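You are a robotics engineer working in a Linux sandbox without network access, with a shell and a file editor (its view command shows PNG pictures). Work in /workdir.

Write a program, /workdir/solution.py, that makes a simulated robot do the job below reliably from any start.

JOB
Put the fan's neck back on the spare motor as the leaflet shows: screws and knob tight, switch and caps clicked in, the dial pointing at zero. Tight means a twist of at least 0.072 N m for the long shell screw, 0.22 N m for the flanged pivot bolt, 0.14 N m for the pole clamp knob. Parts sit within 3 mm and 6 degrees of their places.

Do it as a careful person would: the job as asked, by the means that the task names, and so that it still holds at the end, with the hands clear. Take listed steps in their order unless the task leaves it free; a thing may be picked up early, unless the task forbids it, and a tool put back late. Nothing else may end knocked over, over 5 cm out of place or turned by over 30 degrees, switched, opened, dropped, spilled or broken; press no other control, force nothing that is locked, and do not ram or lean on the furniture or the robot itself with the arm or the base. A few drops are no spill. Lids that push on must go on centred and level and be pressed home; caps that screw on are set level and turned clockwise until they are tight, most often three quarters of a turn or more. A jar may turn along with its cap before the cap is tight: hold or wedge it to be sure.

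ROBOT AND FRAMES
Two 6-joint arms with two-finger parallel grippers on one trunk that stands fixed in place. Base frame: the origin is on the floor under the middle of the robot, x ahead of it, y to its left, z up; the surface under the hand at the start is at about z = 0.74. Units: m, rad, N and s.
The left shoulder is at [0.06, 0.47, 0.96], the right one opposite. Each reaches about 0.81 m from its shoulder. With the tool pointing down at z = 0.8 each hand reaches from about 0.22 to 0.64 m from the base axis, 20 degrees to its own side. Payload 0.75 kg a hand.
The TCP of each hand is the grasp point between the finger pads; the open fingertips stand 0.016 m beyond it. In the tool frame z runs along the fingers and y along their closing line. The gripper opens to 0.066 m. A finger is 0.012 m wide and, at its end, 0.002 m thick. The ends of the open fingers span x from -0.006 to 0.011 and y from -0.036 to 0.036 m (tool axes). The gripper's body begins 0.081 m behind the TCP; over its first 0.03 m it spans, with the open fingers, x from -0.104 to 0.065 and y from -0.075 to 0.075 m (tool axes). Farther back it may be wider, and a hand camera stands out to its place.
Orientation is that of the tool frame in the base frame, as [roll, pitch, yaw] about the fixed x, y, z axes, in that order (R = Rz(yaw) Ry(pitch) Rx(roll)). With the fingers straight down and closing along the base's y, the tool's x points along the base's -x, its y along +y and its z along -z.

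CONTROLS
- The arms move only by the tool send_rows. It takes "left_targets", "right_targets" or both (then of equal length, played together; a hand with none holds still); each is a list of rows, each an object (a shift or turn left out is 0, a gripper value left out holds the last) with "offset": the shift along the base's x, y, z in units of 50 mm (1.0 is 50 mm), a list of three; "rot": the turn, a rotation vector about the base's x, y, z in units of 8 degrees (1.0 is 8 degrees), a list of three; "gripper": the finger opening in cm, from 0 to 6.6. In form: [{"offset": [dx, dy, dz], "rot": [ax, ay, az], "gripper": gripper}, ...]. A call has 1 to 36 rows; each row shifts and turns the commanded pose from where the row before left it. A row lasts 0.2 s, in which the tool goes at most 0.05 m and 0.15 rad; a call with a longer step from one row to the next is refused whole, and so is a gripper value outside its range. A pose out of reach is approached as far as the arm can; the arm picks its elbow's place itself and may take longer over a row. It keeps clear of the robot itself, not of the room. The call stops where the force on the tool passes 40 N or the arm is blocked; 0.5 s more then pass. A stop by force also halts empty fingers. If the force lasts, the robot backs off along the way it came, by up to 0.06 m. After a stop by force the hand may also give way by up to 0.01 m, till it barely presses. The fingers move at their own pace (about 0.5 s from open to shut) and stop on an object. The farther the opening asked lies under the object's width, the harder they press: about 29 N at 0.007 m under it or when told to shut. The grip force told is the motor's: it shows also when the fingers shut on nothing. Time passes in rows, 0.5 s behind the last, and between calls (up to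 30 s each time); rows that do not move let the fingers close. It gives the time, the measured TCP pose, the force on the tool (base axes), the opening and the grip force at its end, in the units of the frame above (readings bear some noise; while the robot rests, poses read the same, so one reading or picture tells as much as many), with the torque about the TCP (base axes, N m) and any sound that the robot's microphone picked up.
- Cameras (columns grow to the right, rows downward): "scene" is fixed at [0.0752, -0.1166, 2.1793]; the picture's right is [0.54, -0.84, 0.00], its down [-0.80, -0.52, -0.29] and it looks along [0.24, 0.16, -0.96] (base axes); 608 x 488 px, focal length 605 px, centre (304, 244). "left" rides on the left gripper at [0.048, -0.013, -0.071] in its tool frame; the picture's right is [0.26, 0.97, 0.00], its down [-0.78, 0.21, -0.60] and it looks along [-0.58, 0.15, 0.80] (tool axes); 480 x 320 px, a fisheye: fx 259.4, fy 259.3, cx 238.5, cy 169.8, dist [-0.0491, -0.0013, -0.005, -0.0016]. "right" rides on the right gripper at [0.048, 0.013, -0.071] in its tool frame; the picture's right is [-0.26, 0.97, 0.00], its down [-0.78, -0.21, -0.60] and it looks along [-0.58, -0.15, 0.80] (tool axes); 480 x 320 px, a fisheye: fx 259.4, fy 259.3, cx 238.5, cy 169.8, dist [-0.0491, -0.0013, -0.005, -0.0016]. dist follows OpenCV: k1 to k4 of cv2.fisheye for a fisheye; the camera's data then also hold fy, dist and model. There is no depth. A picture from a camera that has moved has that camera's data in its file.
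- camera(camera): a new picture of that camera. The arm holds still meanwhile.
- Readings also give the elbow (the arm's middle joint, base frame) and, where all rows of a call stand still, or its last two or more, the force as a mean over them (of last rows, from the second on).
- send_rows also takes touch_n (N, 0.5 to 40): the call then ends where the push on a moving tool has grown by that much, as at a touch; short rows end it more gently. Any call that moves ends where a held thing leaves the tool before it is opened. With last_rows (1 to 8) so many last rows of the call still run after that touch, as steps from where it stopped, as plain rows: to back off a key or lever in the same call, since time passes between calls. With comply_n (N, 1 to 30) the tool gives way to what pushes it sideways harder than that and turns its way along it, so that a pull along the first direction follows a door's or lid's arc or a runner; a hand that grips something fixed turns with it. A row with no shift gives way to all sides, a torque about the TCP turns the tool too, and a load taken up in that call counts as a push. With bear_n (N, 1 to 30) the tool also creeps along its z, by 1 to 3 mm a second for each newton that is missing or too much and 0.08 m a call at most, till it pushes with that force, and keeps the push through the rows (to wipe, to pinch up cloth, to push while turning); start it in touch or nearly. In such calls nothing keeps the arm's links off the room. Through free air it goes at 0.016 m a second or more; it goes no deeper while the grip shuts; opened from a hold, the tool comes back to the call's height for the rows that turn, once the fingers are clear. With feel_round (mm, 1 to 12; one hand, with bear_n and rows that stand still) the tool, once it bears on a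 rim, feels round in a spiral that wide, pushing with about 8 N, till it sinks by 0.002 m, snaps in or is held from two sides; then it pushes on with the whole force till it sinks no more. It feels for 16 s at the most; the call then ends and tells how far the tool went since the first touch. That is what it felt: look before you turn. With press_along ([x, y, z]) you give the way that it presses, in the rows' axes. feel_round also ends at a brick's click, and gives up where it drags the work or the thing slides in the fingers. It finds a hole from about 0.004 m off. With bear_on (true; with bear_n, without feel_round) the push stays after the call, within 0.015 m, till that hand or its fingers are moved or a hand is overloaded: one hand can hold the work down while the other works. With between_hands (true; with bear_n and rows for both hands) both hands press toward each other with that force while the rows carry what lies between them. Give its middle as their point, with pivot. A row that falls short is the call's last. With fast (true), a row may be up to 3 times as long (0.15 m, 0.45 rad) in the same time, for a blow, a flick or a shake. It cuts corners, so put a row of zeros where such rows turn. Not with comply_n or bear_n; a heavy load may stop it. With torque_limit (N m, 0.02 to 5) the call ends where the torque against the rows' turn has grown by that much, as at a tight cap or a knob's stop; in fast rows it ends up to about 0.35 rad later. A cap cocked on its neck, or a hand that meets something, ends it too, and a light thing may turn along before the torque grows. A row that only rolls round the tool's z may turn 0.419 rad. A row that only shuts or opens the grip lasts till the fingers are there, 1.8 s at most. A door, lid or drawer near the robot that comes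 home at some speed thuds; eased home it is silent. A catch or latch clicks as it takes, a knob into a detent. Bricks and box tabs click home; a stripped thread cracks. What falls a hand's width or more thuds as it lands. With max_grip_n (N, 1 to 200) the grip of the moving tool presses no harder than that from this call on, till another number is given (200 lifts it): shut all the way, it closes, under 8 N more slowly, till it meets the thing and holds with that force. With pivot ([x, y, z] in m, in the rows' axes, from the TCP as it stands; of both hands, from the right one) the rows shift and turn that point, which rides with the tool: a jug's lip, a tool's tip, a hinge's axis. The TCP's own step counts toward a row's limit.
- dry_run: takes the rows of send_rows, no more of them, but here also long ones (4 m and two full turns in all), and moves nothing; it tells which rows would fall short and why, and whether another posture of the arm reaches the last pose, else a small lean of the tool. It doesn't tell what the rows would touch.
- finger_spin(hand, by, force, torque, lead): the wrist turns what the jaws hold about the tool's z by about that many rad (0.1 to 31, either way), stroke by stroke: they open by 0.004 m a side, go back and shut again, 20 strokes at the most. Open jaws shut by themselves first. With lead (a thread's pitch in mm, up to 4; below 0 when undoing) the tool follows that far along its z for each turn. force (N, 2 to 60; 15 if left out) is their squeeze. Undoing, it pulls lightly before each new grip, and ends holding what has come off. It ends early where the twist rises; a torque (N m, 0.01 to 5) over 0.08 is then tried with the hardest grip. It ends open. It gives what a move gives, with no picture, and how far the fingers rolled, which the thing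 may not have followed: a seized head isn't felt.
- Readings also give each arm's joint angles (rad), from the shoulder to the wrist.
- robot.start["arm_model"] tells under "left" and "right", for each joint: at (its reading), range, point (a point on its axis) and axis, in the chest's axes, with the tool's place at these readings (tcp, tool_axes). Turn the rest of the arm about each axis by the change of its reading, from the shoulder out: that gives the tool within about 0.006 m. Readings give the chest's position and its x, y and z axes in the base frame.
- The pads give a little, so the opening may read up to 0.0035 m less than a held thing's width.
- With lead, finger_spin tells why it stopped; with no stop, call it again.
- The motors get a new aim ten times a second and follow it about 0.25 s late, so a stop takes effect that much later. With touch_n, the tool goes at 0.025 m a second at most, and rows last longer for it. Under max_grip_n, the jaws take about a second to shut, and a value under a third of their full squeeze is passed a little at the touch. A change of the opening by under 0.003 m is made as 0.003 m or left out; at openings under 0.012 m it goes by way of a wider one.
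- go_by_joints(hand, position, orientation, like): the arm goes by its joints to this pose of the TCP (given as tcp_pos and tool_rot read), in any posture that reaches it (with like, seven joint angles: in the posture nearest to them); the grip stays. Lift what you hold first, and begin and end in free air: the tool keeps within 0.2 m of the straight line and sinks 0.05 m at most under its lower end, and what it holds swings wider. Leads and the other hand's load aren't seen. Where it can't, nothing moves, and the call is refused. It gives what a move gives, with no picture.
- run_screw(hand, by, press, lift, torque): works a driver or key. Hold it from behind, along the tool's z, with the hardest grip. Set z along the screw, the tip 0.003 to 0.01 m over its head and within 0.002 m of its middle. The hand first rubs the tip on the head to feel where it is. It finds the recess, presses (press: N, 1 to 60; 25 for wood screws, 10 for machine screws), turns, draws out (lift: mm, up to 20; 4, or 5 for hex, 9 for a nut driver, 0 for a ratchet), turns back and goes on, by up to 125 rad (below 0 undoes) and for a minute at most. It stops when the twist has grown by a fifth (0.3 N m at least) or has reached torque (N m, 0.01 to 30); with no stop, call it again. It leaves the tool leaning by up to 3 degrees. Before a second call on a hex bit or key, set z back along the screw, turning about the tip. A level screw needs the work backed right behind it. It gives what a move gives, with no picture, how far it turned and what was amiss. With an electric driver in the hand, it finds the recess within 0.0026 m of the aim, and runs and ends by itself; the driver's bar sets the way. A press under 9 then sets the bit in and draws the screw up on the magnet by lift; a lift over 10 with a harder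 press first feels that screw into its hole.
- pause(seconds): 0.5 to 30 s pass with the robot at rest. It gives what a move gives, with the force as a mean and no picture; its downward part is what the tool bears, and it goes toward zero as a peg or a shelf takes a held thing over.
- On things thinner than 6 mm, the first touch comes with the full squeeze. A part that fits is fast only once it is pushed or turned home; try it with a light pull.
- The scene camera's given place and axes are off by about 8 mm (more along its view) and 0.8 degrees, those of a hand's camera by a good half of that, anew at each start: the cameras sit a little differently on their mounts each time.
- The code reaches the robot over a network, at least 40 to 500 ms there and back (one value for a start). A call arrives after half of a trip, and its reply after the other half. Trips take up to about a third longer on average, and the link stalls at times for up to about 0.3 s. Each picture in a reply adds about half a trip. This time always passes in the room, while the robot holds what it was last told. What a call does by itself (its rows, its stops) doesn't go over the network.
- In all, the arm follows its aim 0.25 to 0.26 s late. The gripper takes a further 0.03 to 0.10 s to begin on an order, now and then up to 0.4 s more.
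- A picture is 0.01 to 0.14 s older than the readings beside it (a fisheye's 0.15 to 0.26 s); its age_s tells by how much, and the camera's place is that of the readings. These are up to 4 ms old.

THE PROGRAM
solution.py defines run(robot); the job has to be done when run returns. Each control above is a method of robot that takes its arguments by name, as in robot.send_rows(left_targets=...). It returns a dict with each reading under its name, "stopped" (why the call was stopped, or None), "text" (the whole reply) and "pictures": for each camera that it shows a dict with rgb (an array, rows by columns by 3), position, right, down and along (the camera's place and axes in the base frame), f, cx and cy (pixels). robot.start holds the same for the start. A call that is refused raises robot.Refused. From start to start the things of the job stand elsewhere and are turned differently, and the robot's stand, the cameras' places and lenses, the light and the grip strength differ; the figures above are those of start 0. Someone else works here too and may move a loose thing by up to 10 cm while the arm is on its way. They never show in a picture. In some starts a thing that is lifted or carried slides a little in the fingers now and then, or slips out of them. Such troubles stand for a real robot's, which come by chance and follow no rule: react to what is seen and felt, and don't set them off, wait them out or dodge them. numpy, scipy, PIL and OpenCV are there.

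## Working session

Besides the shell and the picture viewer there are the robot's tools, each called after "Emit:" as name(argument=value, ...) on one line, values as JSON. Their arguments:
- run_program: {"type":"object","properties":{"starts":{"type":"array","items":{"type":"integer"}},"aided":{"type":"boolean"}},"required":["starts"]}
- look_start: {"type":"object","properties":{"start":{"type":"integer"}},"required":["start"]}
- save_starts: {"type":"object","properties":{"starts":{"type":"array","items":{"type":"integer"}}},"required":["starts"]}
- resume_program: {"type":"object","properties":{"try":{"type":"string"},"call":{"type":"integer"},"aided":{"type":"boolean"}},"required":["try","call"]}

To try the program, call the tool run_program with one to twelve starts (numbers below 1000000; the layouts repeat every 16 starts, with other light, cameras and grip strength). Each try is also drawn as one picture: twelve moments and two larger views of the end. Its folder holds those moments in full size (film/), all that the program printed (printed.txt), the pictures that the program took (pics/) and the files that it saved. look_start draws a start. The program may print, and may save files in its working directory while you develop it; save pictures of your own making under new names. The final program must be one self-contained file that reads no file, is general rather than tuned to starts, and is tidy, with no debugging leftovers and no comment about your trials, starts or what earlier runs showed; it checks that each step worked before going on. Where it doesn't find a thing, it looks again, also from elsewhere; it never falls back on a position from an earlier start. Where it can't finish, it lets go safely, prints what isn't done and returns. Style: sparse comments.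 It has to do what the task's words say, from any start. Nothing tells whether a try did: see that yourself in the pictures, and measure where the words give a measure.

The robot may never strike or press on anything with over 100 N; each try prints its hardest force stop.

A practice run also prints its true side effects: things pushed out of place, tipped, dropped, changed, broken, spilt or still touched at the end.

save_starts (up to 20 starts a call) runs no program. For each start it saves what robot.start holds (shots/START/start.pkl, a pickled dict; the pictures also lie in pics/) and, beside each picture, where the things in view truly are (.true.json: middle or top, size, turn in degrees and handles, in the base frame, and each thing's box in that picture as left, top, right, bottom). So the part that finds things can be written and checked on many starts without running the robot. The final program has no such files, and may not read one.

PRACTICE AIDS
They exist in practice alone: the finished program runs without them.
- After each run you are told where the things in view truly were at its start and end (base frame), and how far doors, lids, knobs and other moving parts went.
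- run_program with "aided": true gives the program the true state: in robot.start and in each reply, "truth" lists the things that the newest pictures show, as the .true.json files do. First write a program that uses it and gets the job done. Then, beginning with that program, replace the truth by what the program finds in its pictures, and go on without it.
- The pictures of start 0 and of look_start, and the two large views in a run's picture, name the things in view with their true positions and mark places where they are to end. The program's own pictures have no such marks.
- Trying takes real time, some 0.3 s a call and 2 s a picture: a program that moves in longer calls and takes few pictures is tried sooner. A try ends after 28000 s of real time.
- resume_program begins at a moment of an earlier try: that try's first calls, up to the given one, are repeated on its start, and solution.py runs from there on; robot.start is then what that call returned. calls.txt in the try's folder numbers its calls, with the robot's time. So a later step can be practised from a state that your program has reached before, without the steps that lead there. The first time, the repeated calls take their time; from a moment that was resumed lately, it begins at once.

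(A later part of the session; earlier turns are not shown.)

```bash
cd /workdir; cat src/g_hands.py
```

```text
# ---------------------------------------------------------------- taking and setting down

EMPTY = 1.5 * MM


class Hands(Room):
    """Looks, takes parts and sets them down."""

    def parked(self, arm):
        return arm.nominal_joints(pose([0.3, arm.shoulder[1], TABLE + 0.27]) @ DOWN)

    def go(self, arm, T, opening=None):
        for other in self.arms:
            if other is not arm and np.abs(other.q - self.parked(other))[:3].max() > 0.1:
                self.travel(other, np.r_[self.parked(other)[:5], np.clip(other.q[5], -0.5, 0.5)])
        q, self.busy = arm.joints(T), arm
        if not arm.allows(q):
            raise Trouble("that lies out of reach")
        self.travel(arm, q, opening)

    def sight_bench(self, picture):
        arm = picture.arm
        arm.place(picture)
        search = WIDE_SEARCH if len(arm.sightings) < 10 else {}
        return arm.learn(picture, self.bench.T, arm.compare(picture, self.bench.shape, self.bench.T, self.things(self.bench), **search))

    def look(self, arm):
        picture = arm.picture()
        if arm.held is not None:
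            picture.blockers.append((arm.held.shape, inv(arm.eye(None)) @ arm.grasp))
        self.sight_bench(picture)
        return picture

    def refine(self, part, pictures, mm, degrees, blurs=(2, 1)):
        fit = Fit(part.shape, part.T, part.doubt(part.T, mm, degrees), pictures, self.things(part), blurs)
        note("refine", part, pictures, fit)
        if fit.count > 20 and fit.score > 0.25:
            part.T = fit.T
        return fit

    def check_grasp(self, arm, picture, *guesses):
        """Measures how the held part sits in the fingers, in which it may have slid."""
        part, tool = arm.held, arm.true(picture.q)
        picture.blockers.pop()
        fit = Fit(part.shape, tool @ arm.grasp, part.doubt(arm.grasp, (0.7, 0.3, 0.7), (1.5, 2.5, 1.5)), [picture], self.things(), (2, 1))
        slid = max((Fit(part.shape, tool @ grasp, part.doubt(grasp, (2.5, 0.5, 2.5), (4, 10, 4)), [picture], self.things(), (3, 2, 1))
                    for grasp in (arm.grasp, *guesses)), key=lambda fit: fit.score * (fit.count > 15))
        note("grasp", part, [picture], slid if slid.score > 1.2 * fit.score + 0.04 else fit, tool @ arm.grasp, fit.score, slid.score)
        fit = slid if slid.score > 1.2 * fit.score + 0.04 else fit
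        if fit.count > 15 and fit.score > 0.2:
            arm.grasp = inv(tool) @ fit.T
        elif arm.width < EMPTY:
            raise Trouble(f"the {part.name} isn't in the fingers")
        picture.blockers.append((part.shape, inv(arm.eye(None)) @ arm.grasp))

    def hover(self, arm, T, opening, least=25 * MM):
        """The lowest pose over T from which the hand can travel."""
        load = None if arm.held is None else apply(arm.grasp, arm.held.points)
        poses = np.array([lifted(T, h) for h in least + np.arange(0, 60, 5) * MM])
        q = arm.joints(poses)
        ok = arm.allows(q)
        if not ok.any():
            raise Trouble("that lies out of reach")
        return poses[ok][self.clearance(arm, q[ok], opening, self.things(), load, 18 * MM).argmax()]

    def roomiest(self, arm, T, least, most, things, enough=2 * MM):
        """The widest opening for which the fingers have room."""
        openings = np.minimum(np.linspace(most, least, 7), WIDEST)
        return openings[self.clearance(arm, np.tile(arm.joints(T), (7, 1)), openings, things, enough=enough).round(4).argmax()]

    def come_down(self, arm, T, above, point=PAD, opening=None, within=0.45 * MM):
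        """Stops a height over T, from where a dip takes a point of the tool to its place."""
        q = arm.joints(T)
        before = arm.true(q + np.eye(6)[1] * above / arm.jacobian(q, point)[2, 1])
        if arm.height(before) > 12 * MM:
            arm.glide(lifted(before, 8 * MM), 12 * MM, opening=opening)
        arm.glide(before, 3 * MM, opening=opening)
        arm.settle(T, point, within)
        note("settled", arm, T, point)

    def take(self, part, take):
        arm, before, width = take.arm, part.T, part.widths[take.grip]
        above = self.hover(arm, take.tool, take.opening, 30 * MM)
        self.go(arm, above, self.roomiest(arm, above, take.opening, WIDEST, self.things(), 15 * MM))
        if self.refine(part, [self.look(arm)], (1.5, 1.5, 0.5), (0.7, 0.7, 3)).score < 0.19:
            raise Trouble(f"the {part.name} isn't where it was")
        T = part.T @ inv(before) @ take.tool
        if part.fold > 4 or not arm.allows(arm.joints(T)):
            T = pose(apply(T, PAD) - apply(take.tool, PAD)) @ take.tool
        opening = self.roomiest(arm, T, take.opening - 2 * MM, take.opening + 9 * MM, self.things(part))
        self.come_down(arm, T, 5 * MM, opening=opening, within=0.7 * MM)
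        arm.dip(T)
        arm.grip(0)
        note("gripped", arm, T, PAD)
        if arm.width < 0.5 * width - 4 * MM or arm.width > take.opening:
            raise Trouble(f"the {part.name} isn't in the fingers")
        lying = inv(arm.tool) @ part.T
        grip = max(part.turns @ part.grips[take.grip], key=lambda grip: np.trace(lying @ grip))
        arm.held, arm.grasp = part, pose((apply(lying @ grip, PAD) - PAD) * [1, 0, 1]) @ inv(grip)
        if self.distance(apply(part.T, part.points), [(self.bench.shape, self.bench.T)]).min() < -3 * MM:
            for height in (3, 7, 12, 18, 25):
                arm.glide(lifted(T, height * MM), 1.2 * MM, free=False)
        arm.glide(self.hover(arm, T, width, 30 * MM), 10 * MM, rest=1)
        self.check_grasp(arm, self.look(arm), lying)

    def placing(self, arm, poses, costs=0):
        """The handiest of some poses for the held part, or None."""
        tools = poses @ inv(arm.grasp)
        for rise in (1, 4):
            cost = self.effort(arm, lifted(tools, rise * MM), arm.width + 4 * MM, self.things(), 35) + costs
            if np.isfinite(cost).any():
                return poses[(cost + 0.05 * np.abs(arm.joints(tools)[:, 5] - arm.q[5])).argmin()]
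        return None

    def sink(self, arm, depth, point=PAD, pace=4 * MM):
        """Lowers the tool straight by a depth, or till it bears."""
        T = lifted(arm.tool, -depth)
        for _ in range(20):
            left = arm.height(T)
            if left < 4 * MM or arm.bears():
                break
            arm.glide(lifted(T, max(left - pace, 2 * MM)), 2 * MM, free=False)
            note("sink", arm, T, PAD)
        return arm.dip(T, point, 2)

    def press(self, arm, force, point):
        """Bears straight down through a point of the tool till a click or a force, then eases off."""
        aim = arm.aim
        with contextlib.suppress(Trouble):
            for _ in range(8):
                missing = force - arm.force[2]
                if missing < 1.5 or arm.clicked:
                    break
                arm.play([arm.aim - arm.jacobian(arm.q, point)[2] * min(0.8 * missing, 10) / STIFFNESS])
                note("press", arm, arm.tool, PAD)
            arm.play([aim])

    def withdraw(self, arm):
        """Opens the jaws a little, lifts them clear and opens them as far as there is room."""
        T = arm.tool
        arm.grip(self.roomiest(arm, T, arm.width + 6 * MM, arm.width + 14 * MM, self.things()))
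        if arm.held is not None:
            arm.held.T, arm.held = T @ arm.grasp, None
        above = self.hover(arm, T, WIDEST, 25 * MM)
        arm.glide(above, 8 * MM)
        arm.grip(self.roomiest(arm, above, arm.width, WIDEST, self.things(), 10 * MM))

    def set_down(self, arm, stops):
        """Sets the held part down at the best of the stops, and makes sure of how it lies."""
        part, (poses, _, remaining) = arm.held, stops
        goal = self.placing(arm, np.concatenate(poses), np.repeat(np.minimum(remaining, 30), part.fold))
        if goal is None:
            goal = poses[0, 0]
            T = pose(goal[:3, 3] - arm.tool[:3, 3]) @ arm.tool
            T = lifted(T, TABLE - min(apply(T @ arm.grasp, part.points)[:, 2].min(), apply(T, HAND[:, :3])[:, 2].min() - 3 * MM))
        else:
            T = goal @ inv(arm.grasp)
        self.go(arm, self.hover(arm, T, arm.width))
        self.come_down(arm, T, 5 * MM, within=3 * MM)
        arm.dip(lifted(T, -1 * MM), ticks=2)
        self.withdraw(arm)
        part.T = part.settled(part.T, TABLE)
        if self.refine(part, [self.look(arm)], (2, 2, 0.1), (0.1, 0.1, 5)).score < 0.25:
            raise Trouble(f"the {part.name} doesn't lie as it was set down")
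```

```bash
cd /workdir; cat src/d_arm.py
```

```text
# ---------------------------------------------------------------- an arm

DOWN = turn(EY, 180)
PAD = np.array([3.0, 0, 13.0]) * MM
TIP = np.array([0, 0, 15.4]) * MM
WIDEST = 66 * MM
REACH = 0.6
# A joint hangs by SAG, trails its aim by PLAY in the way it last moved, and gives by 1 / STIFFNESS under a torque.
SAG = np.array([0, 20.0, 8.0, 0, 1.0, 0]) * 1e-3
PLAY = np.array([2.5, 15.0, 6.0, 3.0, 3.5, 3.0]) * 1e-3
LEEWAY = np.array([0.05, 0.003, 0.05, 0.05, 0.05, 0.05])
TICK = 1.6e-3
STIFFNESS = np.array([200.0, 430, 430, 100, 100, 50])
# Doubt about the arm's base, its joints' zeros and the camera's mount.
DOUBT = np.r_[np.array([20, 20, 7]) * MM, np.array([0.4, 0.4, 2, 0.6, 0.6, 0.6, 2.5, 2.5, 2.5]) * DEG, [3.5 * MM] * 3, [0.45 * DEG] * 3]
FINGERS = {side: finger_shape(side) for side in (1, -1)}
FAT_FINGERS = {side: finger_shape(side, 0.9) for side in (1, -1)}


class Trouble(Exception):
    """A step went otherwise than planned."""


def spun(axis, angles):
    """Rotations about one coordinate axis, as a stack of poses."""
    i, j = (axis + 1) % 3, (axis + 2) % 3
    T = np.zeros(np.shape(angles) + (4, 4)) + np.eye(4)
    T[..., i, i] = T[..., j, j] = np.cos(angles)
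    T[..., j, i] = np.sin(angles)
    T[..., i, j] = -T[..., j, i]
    return T


def small_log(T):
    w = [T[..., 2, 1] - T[..., 1, 2], T[..., 0, 2] - T[..., 2, 0], T[..., 1, 0] - T[..., 0, 1]]
    return np.concatenate([T[..., :3, 3], np.stack(w, -1) / 2], -1)


def lifted(T, height):
    return pose(EZ * height) @ T


def between(A, B, share):
    return pose(A[:3, 3] + share * (B[:3, 3] - A[:3, 3]), rot(share * rotvec(B[:3, :3] @ A[:3, :3].T)) @ A[:3, :3])


class Arm:
    """Kinematics, calibration and motion. Poses are true ones; joint values are as the motors read them."""

    def __init__(self, robot, side):
        self.robot, self.side = robot, side
        model, chest = robot.start["arm_model"][side], np.array(robot.start["chest position"])
        self.shoulder, elbow, wrist = np.array(model["point"])[[1, 3, 5]] + chest
        tool = pose(model["tcp"] + chest, np.array(model["tool_axes"]).T)
        self.links = norm(elbow - self.shoulder), norm(wrist - elbow), norm(tool[:3, 3] - wrist)
        self.forget()
        real = [0, 1, 3, 4, 5, 6]
        q = self.nominal_joints(tool)
        self.signs = np.sign((self.jacobian(q)[3:].T * np.array(model["axis"])[real]).sum(1))
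        self.zeros = q - self.signs * np.array(model["at"])[real]
        self.limits = np.sort(self.zeros + self.signs * np.array(model["range"])[real].T, 0) + [[1], [-1]] * LEEWAY
        self.read(robot.start)
        self.lens = Picture(robot.start["pictures"][side])
        self.mount = inv(self.nominal(self.q)) @ self.lens.T
        self.aim, self.way, self.lag = self.q, np.zeros(6), -SAG
        self.held, self.grasp, self.clicked = None, None, False

    # kinematics

    def chain(self, q):
        """Frames at the elbow, the wrist and the tool."""
        upper, fore, hand = (pose(EX * length) for length in self.links)
        elbow = pose(self.shoulder) @ spun(2, q[..., 0]) @ spun(1, q[..., 1]) @ upper
        wrist = elbow @ spun(1, q[..., 2]) @ fore
        return elbow, wrist, wrist @ spun(0, q[..., 3]) @ spun(1, q[..., 4]) @ spun(0, q[..., 5]) @ (hand @ spun(1, np.pi / 2))

    def nominal(self, q):
        return self.chain(q)[2]

    def nominal_joints(self, T):
        upper, fore, hand = self.links
        v = T[..., :3, 3] - hand * T[..., :3, 2] - self.shoulder
        waist = np.arctan2(v[..., 1], v[..., 0])
        elbow = np.arccos(np.clip(((v * v).sum(-1) - upper ** 2 - fore ** 2) / (2 * upper * fore), -1, 1))
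        shoulder = -np.arctan2(v[..., 2], np.hypot(v[..., 0], v[..., 1])) - np.arctan2(fore * np.sin(elbow), upper + fore * np.cos(elbow))
        M = spun(1, -shoulder - elbow) @ spun(2, -waist) @ T @ spun(1, -np.pi / 2)
        wrist = np.arctan2(M[..., 1, 0], -M[..., 2, 0]), np.arccos(np.clip(M[..., 0, 0], -1, 1)), np.arctan2(M[..., 0, 1], M[..., 0, 2])
        return np.stack([waist, shoulder, elbow, *wrist], -1)

    def base(self, errors):
        return pose(self.shoulder) @ exp(errors[:6]) @ pose(-self.shoulder)

    def true(self, q, errors=None):
        errors = self.errors if errors is None else errors
        return self.base(errors) @ self.nominal(q + errors[6:12])

    def joints(self, T):
        return self.nominal_joints(inv(self.base(self.errors)) @ T) - self.errors[6:12]

    def stretch(self, q):
        upper, fore, _ = self.links
        return np.sqrt(upper ** 2 + fore ** 2 + 2 * upper * fore * np.cos(q[..., 2]))

    def allows(self, q):
        within = ((q > self.limits[0]) & (q < self.limits[1])).all(-1)
        return within & (self.stretch(q) < REACH) & (self.stretch(q) > 0.17) & (q[..., 4] > 0.2) & (np.abs(q[..., [0, 3]]) < 1.9).all(-1)

    def jacobian(self, q, point=(0, 0, 0)):
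        """How a point of the tool moves and turns with each joint, in the room's axes."""
        T = self.true(q + np.vstack([np.zeros(6), np.eye(6) * 1e-6])) @ pose(point)
        return adjoint(pose(R=T[0, :3, :3])) @ small_log(inv(T[0]) @ T[1:]).T / 1e-6

    @property
    def tool(self):
        return self.true(self.q)

    # calibration

    def forget(self):
        self.errors, self.doubt, self.sightings = np.zeros(18), np.diag(DOUBT ** 2), []

    def eye(self, q, errors=None):
        """The camera's pose in the room, or without joint values in the tool's frame."""
        errors = self.errors if errors is None else errors
        mount = self.mount @ exp(errors[12:])
        return mount if q is None else self.true(q, errors) @ mount

    def eye_jacobian(self, q):
        back = np.linalg.inv(self.eye(q))
        return np.stack([small_log(back @ self.eye(q, self.errors + e)) for e in np.eye(18) * 1e-6], -1) / 1e-6

    def compare(self, picture, shape, T, others, carried=False, **search):
        """Fits a shape whose pose T is known, in the room or on the tool, within the doubt about the camera."""
        A, J = adjoint(inv(T) @ picture.T), self.eye_jacobian(None if carried else picture.q)
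        return Fit(shape, T, A @ (2 * J @ self.doubt @ J.T + spread(0.4, 0.12)) @ A.T, [picture], others, **search)

    def learn(self, picture, T, fit, carried=False):
        """Takes a good fit as a measurement of where the camera truly is."""
        if fit.count < 60 or fit.score < 0.27:
            return False
        q, A = None if carried else picture.q, adjoint(inv(fit.T) @ picture.T)
        information = 0.3 * A.T @ fit.information @ A
        information = np.linalg.solve(np.eye(6) + information @ spread(0.15, 0.05), information)
        self.sightings.append((q, self.eye(q) @ inv(picture.T) @ T @ inv(fit.T) @ picture.T, information))
        self.calibrate()
        self.place(picture)
        return True

    def recentre(self):
        """Shifts and turns all sightings so that the arm's base stands at its own place; returns that change."""
        change = inv(self.base(self.errors * np.isin(range(18), (0, 1, 5))))
        self.sightings = [(q, T if q is None else change @ T, information) for q, T, information in self.sightings]
        self.calibrate()
        return change

    def calibrate(self):
        groups = [[s for s in self.sightings if (s[0] is None) == carried] for carried in (False, True)]
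        for _ in range(3):
            H, b = np.diag(DOUBT ** -2), -self.errors / DOUBT ** 2
            for group in filter(None, groups):
                q, seen, information = zip(*group)
                q = None if q[0] is None else np.array(q)
                miss = small_log(np.linalg.inv(self.eye(q)) @ np.array(seen))
                J = np.broadcast_to(self.eye_jacobian(q), (len(miss), 6, 18))
                chi = np.einsum("ni,nij,nj->n", miss, information, miss)
                weighted = J.transpose(0, 2, 1) @ (np.array(information) / np.sqrt(1 + chi / 8)[:, None, None])
                H, b = H + (weighted @ J).sum(0), b + (weighted @ miss[..., None]).sum(0)[:, 0]
            self.doubt = np.linalg.inv(H)
            self.errors = self.errors + self.doubt @ b

    def place(self, picture):
        picture.T = self.eye(picture.q)
        back = inv(self.eye(None))
        picture.blockers[:2] = [(FAT_FINGERS[s], back @ pose(EY * s * picture.width / 2)) for s in (1, -1)]

    def picture(self):
        picture = Picture(self.robot.camera(camera=self.side)["pictures"][self.side])
        picture.q, picture.width, picture.arm = self.q, self.width, self
        self.place(picture)
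        return picture

    def sight_fingers(self, picture):
        solids = [Hull(s.corners / MM + [0, side * picture.width / MM / 2, 0], i == 0)
                  for side in (1, -1) for i, s in enumerate(FINGERS[side].solids)]
        picture.blockers = []
        fit = self.compare(picture, Shape(solids), self.true(picture.q), [], carried=True, **WIDE_SEARCH)
        self.learn(picture, self.true(picture.q), fit, carried=True)
        self.place(picture)
        return fit

    # motion

    def read(self, reply):
        self.q = self.zeros + self.signs * np.delete(reply[self.side + "_joint angles"], 2)
        self.width = reply[self.side + "_width"]
        self.force, self.torque = np.array(reply[self.side + "_contact_force"]), np.array(reply[self.side + "_ft_torque"])

    def aim_for(self, q, way=0):
        """The aim under which the joints come to rest at q, having moved a given way; the shoulder's load grows with reach."""
        load = np.ones(6)
        load[1] = (self.links[0] * np.cos(q[1]) + self.links[1] * np.cos(q[1] + q[2])) / 0.48
        return q + (self.lag + PLAY * way) * load

    def jump(self, q):
        """Goes by the joints, after which the aim is known exactly, whereas rows let it drift."""
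        T = self.nominal(q)
        angles = np.arctan2(T[2, 1], T[2, 2]), -np.arcsin(T[2, 0]), np.arctan2(T[1, 0], T[0, 0])
        like = np.insert((q - self.zeros) * self.signs, 2, 0)
        self.moved(q, self.robot.go_by_joints(hand=self.side, position=T[:3, 3].tolist(), orientation=np.array(angles).tolist(),
                                              like=like.tolist()))

    def moved(self, aim, reply):
        self.read(reply)
        self.aim = aim
        self.clicked |= any(line.startswith("heard") and ("snap" in line or "click" in line) for line in reply["text"].splitlines())
        if reply["stopped"]:
            self.aim, self.way = self.q, np.zeros(6)
            raise Trouble(f"the {self.side} arm was stopped")

    def play(self, aims, opening=None, **limits):
        """Sends joint aims as rows."""
        for first in range(0, len(aims), 36):
            part = np.array(aims[first:first + 36])
            T = self.nominal(np.vstack([self.aim, part]))
            rows = [{"offset": ((B[:3, 3] - A[:3, 3]) / 0.05).round(9).tolist(),
                     "rot": (rotvec(B[:3, :3] @ A[:3, :3].T) / (8 * DEG)).round(9).tolist()} for A, B in zip(T, T[1:])]
            if opening is not None:
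                rows[0]["gripper"] = float(np.clip(opening * 100, 0, 6.6))
            self.moved(part[-1], self.robot.send_rows(**{self.side + "_targets": rows}, **limits))

    def follow(self, path, opening=None, rest=0, free=True):
        """Moves the joints along a path. In free air, what they fall short by is made up for in later moves."""
        aims, start = [], self.q
        for before, q in zip([start, *path], path):
            self.way = np.clip(self.way + (q - before) / 0.0005, -1, 1)
            aims.append(self.aim_for(q, self.way))
        self.play(aims + aims[-1:] * rest, opening)
        if free:
            short = (path[-1] - self.q) * (np.abs(self.q - start) > 0.006)
            self.lag = np.clip(self.lag + 0.2 * short, -SAG - PLAY, -SAG + PLAY)

    def nudge(self, step, relax=False, ticks=1):
        """A small step of some joints; one that sticks gets a further tick each time. Relaxed, the others don't creep."""
        way = np.sign(step)
        change = way * np.maximum(way * (self.aim_for(self.q + step, 0.85 * way) - self.aim), ticks * TICK)
        if relax:
            change = np.where(way, change, self.aim_for(self.q) - self.aim)
        self.way = np.where(way, way, self.way * (not relax))
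        try:
            self.jump(self.aim + change)
        except self.robot.Refused as e:
            note("refused", e)
            self.play([self.aim + change])

    def grip(self, opening):
        self.play([self.aim], opening)

    def paced(self, a, b):
        """A straight way in joint space, cut into rows."""
        shares = np.linspace(0, 1, 41)
        T = self.nominal(a + shares[:, None] * (b - a))
        steps = small_log(np.linalg.inv(T[:-1]) @ T[1:])
        time = np.r_[0, np.cumsum(np.maximum(np.linalg.norm(steps[:, :3], axis=1) / 0.032, np.linalg.norm(steps[:, 3:], axis=1) / 0.1))]
        return list(a + np.interp(np.linspace(0, time[-1], int(time[-1]) + 2)[1:], time, shares)[:, None] * (b - a))

    def glide(self, T, pace=6 * MM, **how):
        """Moves the tool in a straight line."""
        start = self.tool
        way = log(inv(start) @ T)
        n = 1 + int(max(norm(way[:3]) / pace, norm(way[3:]) / 0.08))
        path = self.joints(np.array([between(start, T, (i + 1) / n) for i in range(n)]))
        if (self.stretch(path) > REACH + 4 * MM).any() or np.abs(np.diff([self.q, *path], axis=0)).max() > 1:
            raise Trouble("that lies out of reach")
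        self.follow(list(path), **how)

    def settle(self, T, point=PAD, within=0.45 * MM, height=None, tries=9):
        """Sets the wrist so that the shoulder alone, in going down, takes a point of the tool to its place in T.

        With a tolerance for the height, the elbow takes it there instead, which it does in finer steps.
        """
        joints = [1 if height is None else 2, 3, 4, 5]
        for left in range(tries, -1, -1):
            miss = apply(T, point) - apply(self.tool, point)
            twist = rotvec(T[:3, :3] @ self.tool[:3, :3].T)[2]
            J = self.jacobian(self.q, point)[[0, 1, 2, 5]]
            if height is not None and abs(miss[2]) < height:
                miss[2] = 0
            step, A = np.zeros(6), J[:, joints]
            step[joints] = np.linalg.solve(A.T @ A + 0.01 ** 2 * np.eye(4), A.T @ np.r_[miss, twist])
            off = np.abs(step) * np.r_[0, 0, 0, np.linalg.norm(J[:2, 3:5], axis=0), 0.045] / within
            off[2] = 0 if height is None else abs(miss[2]) / height
            if off.max() < 1 or not left:
                return
            step *= off >= 1
            if 0 < abs(step[3]) < 0.005:
                step[0], step[3] = step[3] * (J[:2, 3] @ J[:2, 0]) / (J[:2, 0] @ J[:2, 0]), 0
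            self.nudge(step, relax=True)

    def height(self, T, point=PAD):
        return (apply(self.tool, point) - apply(T, point))[2]

    def bears(self):
        return self.force[2] > 8

    def dip(self, T, point=PAD, ticks=1):
        """Lowers the tool by the shoulder till it bears or is down at T; tells how far above T it is then."""
        for _ in range(14):
            left = self.height(T, point)
            if left < 0.6 * MM or self.bears():
                break
            self.nudge(np.eye(6)[1] * min(left, 3 * MM) / -self.jacobian(self.q, point)[2, 1], ticks=ticks)
            note("sink", self, T, point)
        return self.height(T, point)
```

```bash
cd /workdir; cat src/e_parts.py src/f_room.py
```

```text
# ---------------------------------------------------------------- the parts

ROUND = 24
TURNS, PITCH = 6, 0.8 * MM
# Redness and brightness beside the table's wood.
BLACK, WHITE, GREY, STEEL, RED, BROWN, ORANGE = (0, -1.8), (0, 0.9), (0, 0.4), (0, 0), (0.85, -0.9), (0.35, -0.9), (0.35, -0.3)


def hand_points():
    """Points of the shut right hand: place, the way it goes as the jaws open, and the room that it needs."""
    rows = []
    for side, z in itertools.product((1, -1), (15.6, 12, 8, 3, -3, -10, -19, -30, -41)):
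        s = (15.6 - z) / 56.6
        for x, y in itertools.product(np.linspace(-3.4 - 5.6 * s, 8.6 + 11.4 * s, 3), (5 * s, 2 + 21 * s)):
            rows.append((x, side * y, z, side, 0.6 + 4 * s))
    rows += [(x, side * y, z, side, 6) for side in (1, -1) for x in (-12, 9, 30) for y, z in ((4, -55), (25, -55), (28, -70))]
    rows += [(x, side * 34, -88, side, 16) for side in (1, -1) for x in (-15, 15)]
    rows += [(x, y, -92, 0, 18) for x in (-22, 0, 22) for y in np.linspace(-46, 46, 5)]
    rows += [(x, y, z, 0, room) for y in (-12, 12) for x, z, room in (
        (-93, -100, 24), (-72, -110, 24), (-45, -118, 22), (-12, -125, 29), (12, -125, 29))]
    rows += [(54, 15, -79, 0, 16), (40, 10, -93, 0, 15)]
    rows += [(0, 0, z, 0, 39) for z in (-150, -175)]
    return np.array(rows) * [MM, MM, MM, 0.5, MM]


HAND = hand_points()


def pinch(z, width, x=0.0, across=(0,), dislike=0.0, askew=0):
    """Places where the pads can close on a part: frame (closing along its y), width, a cost, and how far askew will do to fetch it."""
    return [(shift(x, 0, z) @ (turn(EZ, a) if np.isscalar(a) else a), width * MM, dislike, askew) for a in across]


class Thing:
    """A shape, and T, where it is believed to be."""

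    def __init__(self, shape, T=None):
        self.shape, self.T, self.sure = shape, T, False


class Part(Thing):
    """A loose part, the ways it can rest and those it may be set down in. It looks the same after 1 / fold of a turn about its z."""

    def __init__(self, name, shape, fold, colour, pinches, rests=(0,), stays=None):
        super().__init__(shape)
        self.name, self.fold, self.colour, self.fitted = name, fold, colour, False
        self.turns = spun(2, np.arange(fold) * 2 * np.pi / fold)
        points = np.vstack([shape.edges(eye)[:, :3] for eye in (EX, EY)])
        self.points = points[np.unique((points / (0.13 * shape.radius)).round(), axis=0, return_index=True)[1]]
        leans = [[turn(EY, r) if np.isscalar(r) else r for r in ways] for ways in (rests, stays or rests[:1])]
        self.rests, self.stays = ([lifted(R, -(points @ R[2, :3]).min()) for R in ways] for ways in leans)
        grips = [(F @ turn(EZ, flip) @ turn(EY, tilt) @ DOWN @ pose(-PAD), *rest)
                 for F, *rest in pinches for flip in ((0, 180) if fold % 2 or F[2, 1] or F[0, 3] else (0,)) for tilt in np.arange(-180, 180, 7.5)]
        grips = [g for g in grips if shape.distance(apply(g[0], HAND[:, :3] + HAND[:, 3:4] * EY * (g[1] + 2 * MM))).min() > 0]
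        self.grips, self.widths, self.dislikes, self.askews = map(np.array, zip(*grips))

    def resting(self, T):
        """The rest that is nearest to a pose."""
        return max(self.rests, key=lambda rest: ((T @ self.turns)[:, 2, :3] @ rest[2, :3]).max())

    def settled(self, T, floor):
        """The pose in which it comes to rest when let go at T."""
        rest = self.resting(T)
        T = max(T @ self.turns, key=lambda T: T[2, :3] @ rest[2, :3])
        R = T @ inv(rest)
        rest = turn(EZ, heading([R[0, 0] + R[1, 1], R[1, 0] - R[0, 1]])) @ rest
        return pose([*(apply(T, self.shape.middle) - apply(rest, self.shape.middle))[:2], floor]) @ rest

    def doubt(self, T, mm, degrees):
        """Covariance in the part's frame, from deviations about its middle in the axes that T is given in."""
        A = adjoint(inv(T) @ pose(apply(T, self.shape.middle)))
        A[5] *= self.fold != ROUND
        return A @ spread(mm, degrees) @ A.T


def make_parts():
    around, flat = np.arange(0, 180, 30), turn(EX, 90)
    screws = [Part(f"{side} shell screw", screw_shape(), ROUND, STEEL, pinch(42.5, 8.2) + pinch(24, 4.8, dislike=1, askew=40), (87,))
              for side in ("left", "right")]
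    return dict(
        ring=Part("tilt ring", ring_shape(), ROUND, BLACK, pinch(5, 37.4) + pinch(7, 37.4, dislike=0.3)),
        lower=Part("lower shell", lower_shape(), 1, WHITE, pinch(28, 38.6, -59), (0, 180)),
        switch=Part("switch", switch_shape(), 4, BROWN, pinch(18, 27.5) + pinch(14, 27.5, dislike=0.5, askew=20), (0, 90), (0, 90)),
        terminal=Part("terminal block", terminal_shape(), 2, ORANGE,
                      pinch(16, 13.4, askew=40) + pinch(16, 31.4, across=(90,)), (0, flat, 90)),
        capacitor=Part("capacitor", capacitor_shape(), 2, BLACK, pinch(21, 13.6, askew=40) + pinch(21, 31.7, across=(90,)), (0, flat)),
        sleeve=Part("pole sleeve", sleeve_shape(), ROUND, BLACK, pinch(0, 31.8, askew=40) + pinch(0, 51, across=(flat,), dislike=1, askew=10)
                    + pinch(-17, 31.8, dislike=1, askew=20) + pinch(17, 31.8, dislike=1, askew=20)
                    + pinch(-22, 7, 13.5, (90,), 3, 60) + pinch(22, 7, 13.5, (90,), 3, 60), (90, 0)),
        upper=Part("upper shell", upper_shape(), 1, WHITE, pinch(25, 14.4, -79.5, (90,))),
        screw1=screws[0],
        screw2=screws[1],
        washer=Part("washer", washer_shape(), ROUND, RED, pinch(3.6, 27.4) + pinch(5, 27.4, dislike=0.3) + pinch(6, 27.4, dislike=1)),
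        bolt=Part("pivot bolt", bolt_shape(), ROUND, STEEL, pinch(25, 20.8) + pinch(14, 4.6, dislike=1, askew=50)
                  + pinch(26.5, 8, -7, (turn(EY, 19) @ flat,), dislike=2, askew=20), (71, 180), (71, 90)),
        bush=Part("cord bush", bush_shape(), ROUND, BLACK, pinch(13, 15.8), (0, 90, 180), (0, 90)),
        cap=Part("pivot cap", cap_shape(), ROUND, GREY, pinch(8, 34.6)),
        knob=Part("clamp knob", knob_shape(), 8, BLACK, pinch(22, 29.6, across=(0, 15, 30), askew=20)
                  + pinch(18.5, 29.6, across=(0, 22), dislike=1), (52, 90, 0, 180, 148), (52, 86)),
        dial=Part("dial", dial_shape(), 1, BLACK, pinch(18, 6.4) + pinch(8, 34, across=around, dislike=0.3)),
    )


class Seat:
    """Where a part goes on its base part. It first meets something `entry` millimetres higher, with its point `lead`."""

    def __init__(self, base, T, entry, lead=(0, 0, 0), drop=0.0, push=(), thread=None):
        self.base, self.T, self.push, self.thread = base, T, [v * MM for v in push], thread
        self.entry, self.lead, self.drop = entry * MM, np.array(lead) * MM, drop * MM


class Thread:
    """The twist that a fastener needs, and the fingertips' height and width for running it in and for tightening it."""

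    def __init__(self, torque, running, tightening, follow=1.0, squeeze=200):
        self.torque, self.follow, self.squeeze = torque, follow, squeeze
        self.running, self.tightening = np.array(running) * MM, np.array(tightening) * MM


# In the leaflet's order.
SEATS = dict(
    ring=Seat(None, shift(0, 0, 57.7), 21.5),
    lower=Seat(None, shift(-71.7, 0, 46), 13, (71.7, 0, 20.5)),
    switch=Seat("lower", shift(0, 0, 9.7), 5, push=(27.7, 14)),
    terminal=Seat("lower", shift(26.5, 0, 9.7) @ turn(EZ, 90), 5),
    capacitor=Seat("lower", shift(-26.5, 0, 9.7) @ turn(EZ, 90), 5),
    sleeve=Seat("lower", shift(-77, 0, 29.6) @ turn(EY, 90), 16, drop=5),
    upper=Seat("lower", shift(0, 0, 30), 13),
    screw1=Seat("upper", shift(0, 34.8, -10.8), 40.3, drop=5, thread=Thread(0.072, (42.6, 8.2), (41.7, 8.2), follow=0.5)),
    screw2=Seat("upper", shift(0, -34.8, -10.8), 40.3, drop=5, thread=Thread(0.072, (42.6, 8.2), (41.7, 8.2), follow=0.5)),
    washer=Seat(None, shift(0, 0, 75.2), 4),
    bolt=Seat(None, shift(0, 0, 55.5), 23.7, drop=5, thread=Thread(0.22, (27.2, 9.2), (24.6, 20.8))),
    bush=Seat("upper", shift(31, 0, 30.1), 6.3, push=(17.8, 8)),
    cap=Seat(None, shift(0, 0, 75.2), 10, push=(14, 12)),
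    knob=Seat("upper", shift(-79.5, 0, 20), 11, drop=5, thread=Thread(0.14, (19, 30.5), (19, 30.5), follow=0, squeeze=11)),
    dial=Seat("upper", shift(0, 0, 30.5) @ turn(EZ, 90), 6.5, push=(22.9, 0)),
)


# ---------------------------------------------------------------- finding a way

FAR = 40 * MM


def lattice(low, high, step):
    """Points on the table, rows along x and columns along y."""
    x, y = np.meshgrid(np.arange(low[0], high[0], step), np.arange(low[1], high[1], step), indexing="ij")
    return np.stack([x, y, np.full(x.shape, TABLE)], -1)


Take = collections.namedtuple("Take", "cost arm grip tool opening", defaults=[None] * 4)


class Room:
    """What stands where, and which moves keep clear of it."""

    def __init__(self, robot):
        self.robot = robot
        self.arms = [Arm(robot, "left"), Arm(robot, "right")]
        fixtures = cradle_shape() + stands_shape()
        self.wood = fixtures + Shape([box(*TOP, (-20, 0))])
        self.bench = Thing(fixtures + motor_shape() + surroundings_shape())
        self.leaflet = Thing(leaflet_shape())
        self.trunk = Thing(Shape([box((-150, 155), 1210, (700, 805))]), np.eye(4))
        self.parts = make_parts()
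        self.busy = None
        self.random = np.random.default_rng(0)

    def things(self, *but):
        but += tuple(arm.held for arm in self.arms)
        return [(p.shape, p.T) for p in (self.bench, self.leaflet, self.trunk, *self.parts.values()) if p.T is not None and p not in but]

    def distance(self, points, things, limit=FAR):
        """From points to the nearest of the things, up to a limit."""
        flat = points.reshape(-1, 3)
        out = np.full(len(flat), limit)
        for shape, T in things:
            ids = np.flatnonzero(((flat - apply(T, shape.middle)) ** 2).sum(1) < (shape.radius + limit) ** 2)
            local = apply(inv(T), flat[ids])
            close = (local.max(0, initial=-9) > shape.lows - limit) & (local.min(0, initial=9) < shape.highs + limit)
            for i in np.flatnonzero(close.all(1)):
                near = ((local > shape.lows[i] - limit) & (local < shape.highs[i] + limit)).all(1)
                if near.any():
                    out[ids[near]] = np.minimum(out[ids[near]], shape.solids[i].distance(local[near]))
        return out.reshape(points.shape[:-1])

    def clearance(self, arm, q, opening, things, load=None, enough=10 * MM):
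        """The least room to spare around the hand, the forearm and a load, for a stack of joint values."""
        elbow, wrist, tool = (arm.base(arm.errors) @ T for T in arm.chain(q + arm.errors[6:12]))
        local = HAND[:, :3] + HAND[:, 3:4] * EY * (np.zeros(len(q)) + opening)[:, None, None]
        local[..., 1] *= -np.sign(arm.shoulder[1])
        needs = HAND[:, 4]
        if load is not None:
            local, needs = np.concatenate([local, np.tile(load, (len(q), 1, 1))], 1), np.r_[needs, np.zeros(len(load))]
        points = local @ tool[:, :3, :3].transpose(0, 2, 1) + tool[:, None, :3, 3]
        forearm = wrist[:, None, :3, 3] + np.linspace(0, 0.7, 7)[:, None] * (elbow - wrist)[:, None, :3, 3]
        points, needs = np.concatenate([points, forearm], 1), np.r_[needs, np.linspace(41, 52, 7) * MM]
        spare = np.minimum((points[..., 2] - TABLE - needs + 4 * np.maximum(points[..., 2] - TABLE - needs, 0)).min(1), enough)
        for group in (needs < 11 * MM, needs >= 11 * MM):
            gaps = self.distance(points[:, group], things, needs[group].max() + enough) - needs[group]
            spare = np.minimum(spare, gaps.min(1))
        return spare

    def effort(self, arm, tools, openings, things, sloping=14):
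        """A cost for each tool pose; infinite where the hand can't come down to it or its jaws slope too much."""
        cost = np.full(len(tools), np.inf)
        tilt, slope = np.arccos(np.clip(-tools[:, 2, 2], -1, 1)) / DEG, np.abs(tools[:, 2, 1]) / (sloping * DEG)
        ids = np.flatnonzero((tilt < 63) & (slope < 1))
        q, above = arm.joints(tools[ids]), arm.joints(lifted(tools[ids], 35 * MM))
        stretch = np.maximum(arm.stretch(q), arm.stretch(above))
        cost[ids] = ((tilt[ids] / 32) ** 2 + 5 * slope[ids] ** 2 + 0.03 * q[:, 5] ** 2 + np.exp((0.2 - q[:, 4]) / 0.12)
                     + 2 * np.exp((stretch - REACH) / (8 * MM)))
        ok = arm.allows(q) & arm.allows(above) & (np.abs(q[:, 5]) < 2.9) & (stretch < REACH - 3 * MM)
        for joints, weight in ((q, 0.6), (above, 0.4)):
            if ok.any():
                spare = self.clearance(arm, joints[ok], (np.zeros(len(tools)) + openings)[ids[ok]], things, enough=5 * MM)
                cost[ids[ok]] += weight * (1 - spare / (5 * MM)) ** 2
                ok[ok] = spare >= 0
        cost[ids[~ok]] = np.inf
        return cost

    def grip_costs(self, part, poses, things, slack=9 * MM):
        """For each arm and each of a part's grips the least cost over equivalent poses, and the tool pose that has it."""
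        tools, openings = poses[:, None] @ part.grips, np.tile(part.widths, len(poses)) + slack
        cost = np.array([self.effort(arm, np.concatenate(tools), openings, things).reshape(len(poses), -1) for arm in self.arms])
        return cost.min(1) + part.dislikes / 2, tools[cost.argmin(1), range(len(part.grips))]

    def snatch(self, part, things, rounds=9):
        """The cheapest way found to take a part, be it askew, which will do for moving it to a better place."""
        pads, best = (part.T @ part.turns)[:, None] @ part.grips @ pose(PAD), Take(np.inf)
        upright = np.argwhere((pads[..., 2, 2] < -0.4) & (np.abs(pads[..., 2, 1]) < 0.14 + np.abs(pads[..., 2, 1]).min(0)))
        for tries in range(rounds if len(upright) else 0):
            turns, grips = self.random.choice(upright, 5000 * (1 + tries)).T
            skews, slopes, rises = self.random.uniform(-1, 1, (3, len(grips))) ** (1 if tries else 3)
            skews, slopes, chosen = skews * part.askews[grips] * DEG, slopes * 30 * DEG, pads[turns, grips]
            headings, aslant = np.arctan2(chosen[:, 1, 1], chosen[:, 0, 1]), np.arccos(np.cos(skews) * np.cos(slopes))
            tools = spun(2, headings + skews) @ spun(1, slopes) @ spun(2, -headings) @ chosen
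            tools[:, :3, 3] = chosen[:, :3, 3] + np.abs(rises * slopes * part.widths[grips] / 4)[:, None] * EZ
            tools, openings = tools @ pose(-PAD), (part.widths[grips] + 14 * MM * np.sin(aslant)) / np.cos(aslant) + 7 * MM
            openings = np.minimum(openings, WIDEST)
            for arm in self.arms:
                cost = self.effort(arm, tools, openings, [*things, (part.shape, part.T)], 32) + part.dislikes[grips] + (skews / 0.45) ** 2
                if cost.min() < best.cost:
                    best = Take(cost.min(), arm, *(values[cost.argmin()] for values in (grips, tools, openings)))
            if best.cost < 3 + 1.5 * tries:
                break
        return best

    def stops(self, part, seats, things, sides=(0, 0.07, -0.07, 0.22, -0.2)):
        """Ways to set a part down at roomy places: the equivalent poses, their grips' costs, and the cost from there to a seat."""
        front = apply(self.bench.T, EX * TOP[0][0] * MM)[0]
        points = lattice((max(front + 0.05, 0.26), -0.36), (0.48, 0.55), 0.01).reshape(-1, 3)
        room = self.distance(points + np.array([3, 60])[:, None, None] * MM * EZ, things, part.shape.radius + 32 * MM).min(0)
        stays = [(stay, 5 * abs(stay[2, 2] - part.resting(stay)[2, 2])) for stay in part.stays]
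        if not any(np.allclose(part.resting(part.T), stay) for stay in part.stays):
            stays.append((part.resting(part.T), 2))
        stops, dislikes = [], []
        for side in sides:
            spot = points[(5 * room - np.hypot(points[:, 0] - 0.32, points[:, 1] - side)).argmax()]
            room = room - (np.linalg.norm(points - spot, axis=1) < 0.045)
            for stay, dislike in stays:
                for yaw in np.arange(0, 360 / (part.fold if abs(stay[2, 2]) > 0.99 else 1), 45):
                    T = turn(EZ, yaw) @ stay
                    stops.append(pose(spot - apply(T, part.shape.middle) * [1, 1, 0]) @ T @ part.turns)
                    dislikes.append(1 + dislike)
        there = np.array([self.grip_costs(part, poses, things)[0] for poses in stops])
        onward = self.grip_costs(part, seats, self.things(part), 4 * MM)[0]
        for _ in range(3):
            remaining = (there + onward).min((1, 2)) + dislikes
            onward = np.minimum(onward, (there + remaining[:, None, None]).min(0))
        return np.array(stops), there, remaining

    def route(self, part, seats):
        """How to take a part on its cheapest way to a seat, and the stops if it has to be set down between."""
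        things, stops = self.things(part), None
        first, tools = self.grip_costs(part, part.T @ part.turns, things)
        total = first + self.grip_costs(part, seats, things, 4 * MM)[0]
        if total.min() > 1.5:
            stops = _, there, remaining = self.stops(part, seats, things)
            via = first + (there + remaining[:, None, None]).min(0)
            moved = remaining[[part.resting(T) is part.resting(part.T) for T in stops[0][:, 0]]].min() + 2
            if moved < min(via.min(), total.min()):
                take = self.snatch(part, things)
                if take.cost + moved < min(via.min(), total.min()):
                    return take, stops
            total, stops = (via, stops) if via.min() < total.min() else (total, None)
        side, grip = np.unravel_index(total.argmin(), total.shape)
        return Take(total.min(), self.arms[side], grip, tools[side, grip], part.widths[grip] + 7 * MM), stops

    def way(self, arm, goal, width):
        """A path to joint values over and round whatever stands between."""
        load, things = None if arm.held is None else apply(arm.grasp, arm.held.points), self.things()
        ends = self.clearance(arm, np.array([arm.q, goal]), width, things, load, 25 * MM)
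        ways = []
        for swing, rise in itertools.product((0, 0.3, -0.3), (0, 0.06, 0.12, 0.2, 0.3, 0.45, 0.6)):
            stops = [arm.q, *(np.clip(q + rise * np.array([swing, -1, 0, 0, 1, 0]), *arm.limits) for q in (arm.q, goal) if rise), goal]
            path = sum((arm.paced(a, b) for a, b in zip(stops, stops[1:])), [])
            fine = np.vstack([np.linspace(a, b, 2, endpoint=False) for a, b in zip([arm.q, *path], path)])
            gone = np.r_[0, np.cumsum(np.abs(np.diff(fine, axis=0)) @ [0.5, 0.5, 0.35, 0.2, 0.2, 0.1])]
            wanted = np.minimum(np.minimum(ends[0] + gone / 5, ends[1] + (gone[-1] - gone) / 5), 25 * MM) - 3 * MM
            spare = self.clearance(arm, fine, width, things, load, 25 * MM)
            if spare.min() > min(ends.min(), 0) - 3 * MM:
                if (spare > wanted).all():
                    return path
                ways.append(((spare - wanted / 2).min() + spare.min(), path))
        if not ways:
            raise Trouble("there is no clear way")
        return max(ways, key=lambda way: way[0])[1]

    def travel(self, arm, goal, opening=None):
        if opening is not None and opening < arm.width - 8 * MM:
            arm.grip(opening)
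        arm.follow(self.way(arm, goal, max(arm.width, opening or 0)), opening, free=False)
        arm.nudge(np.zeros(6))
```

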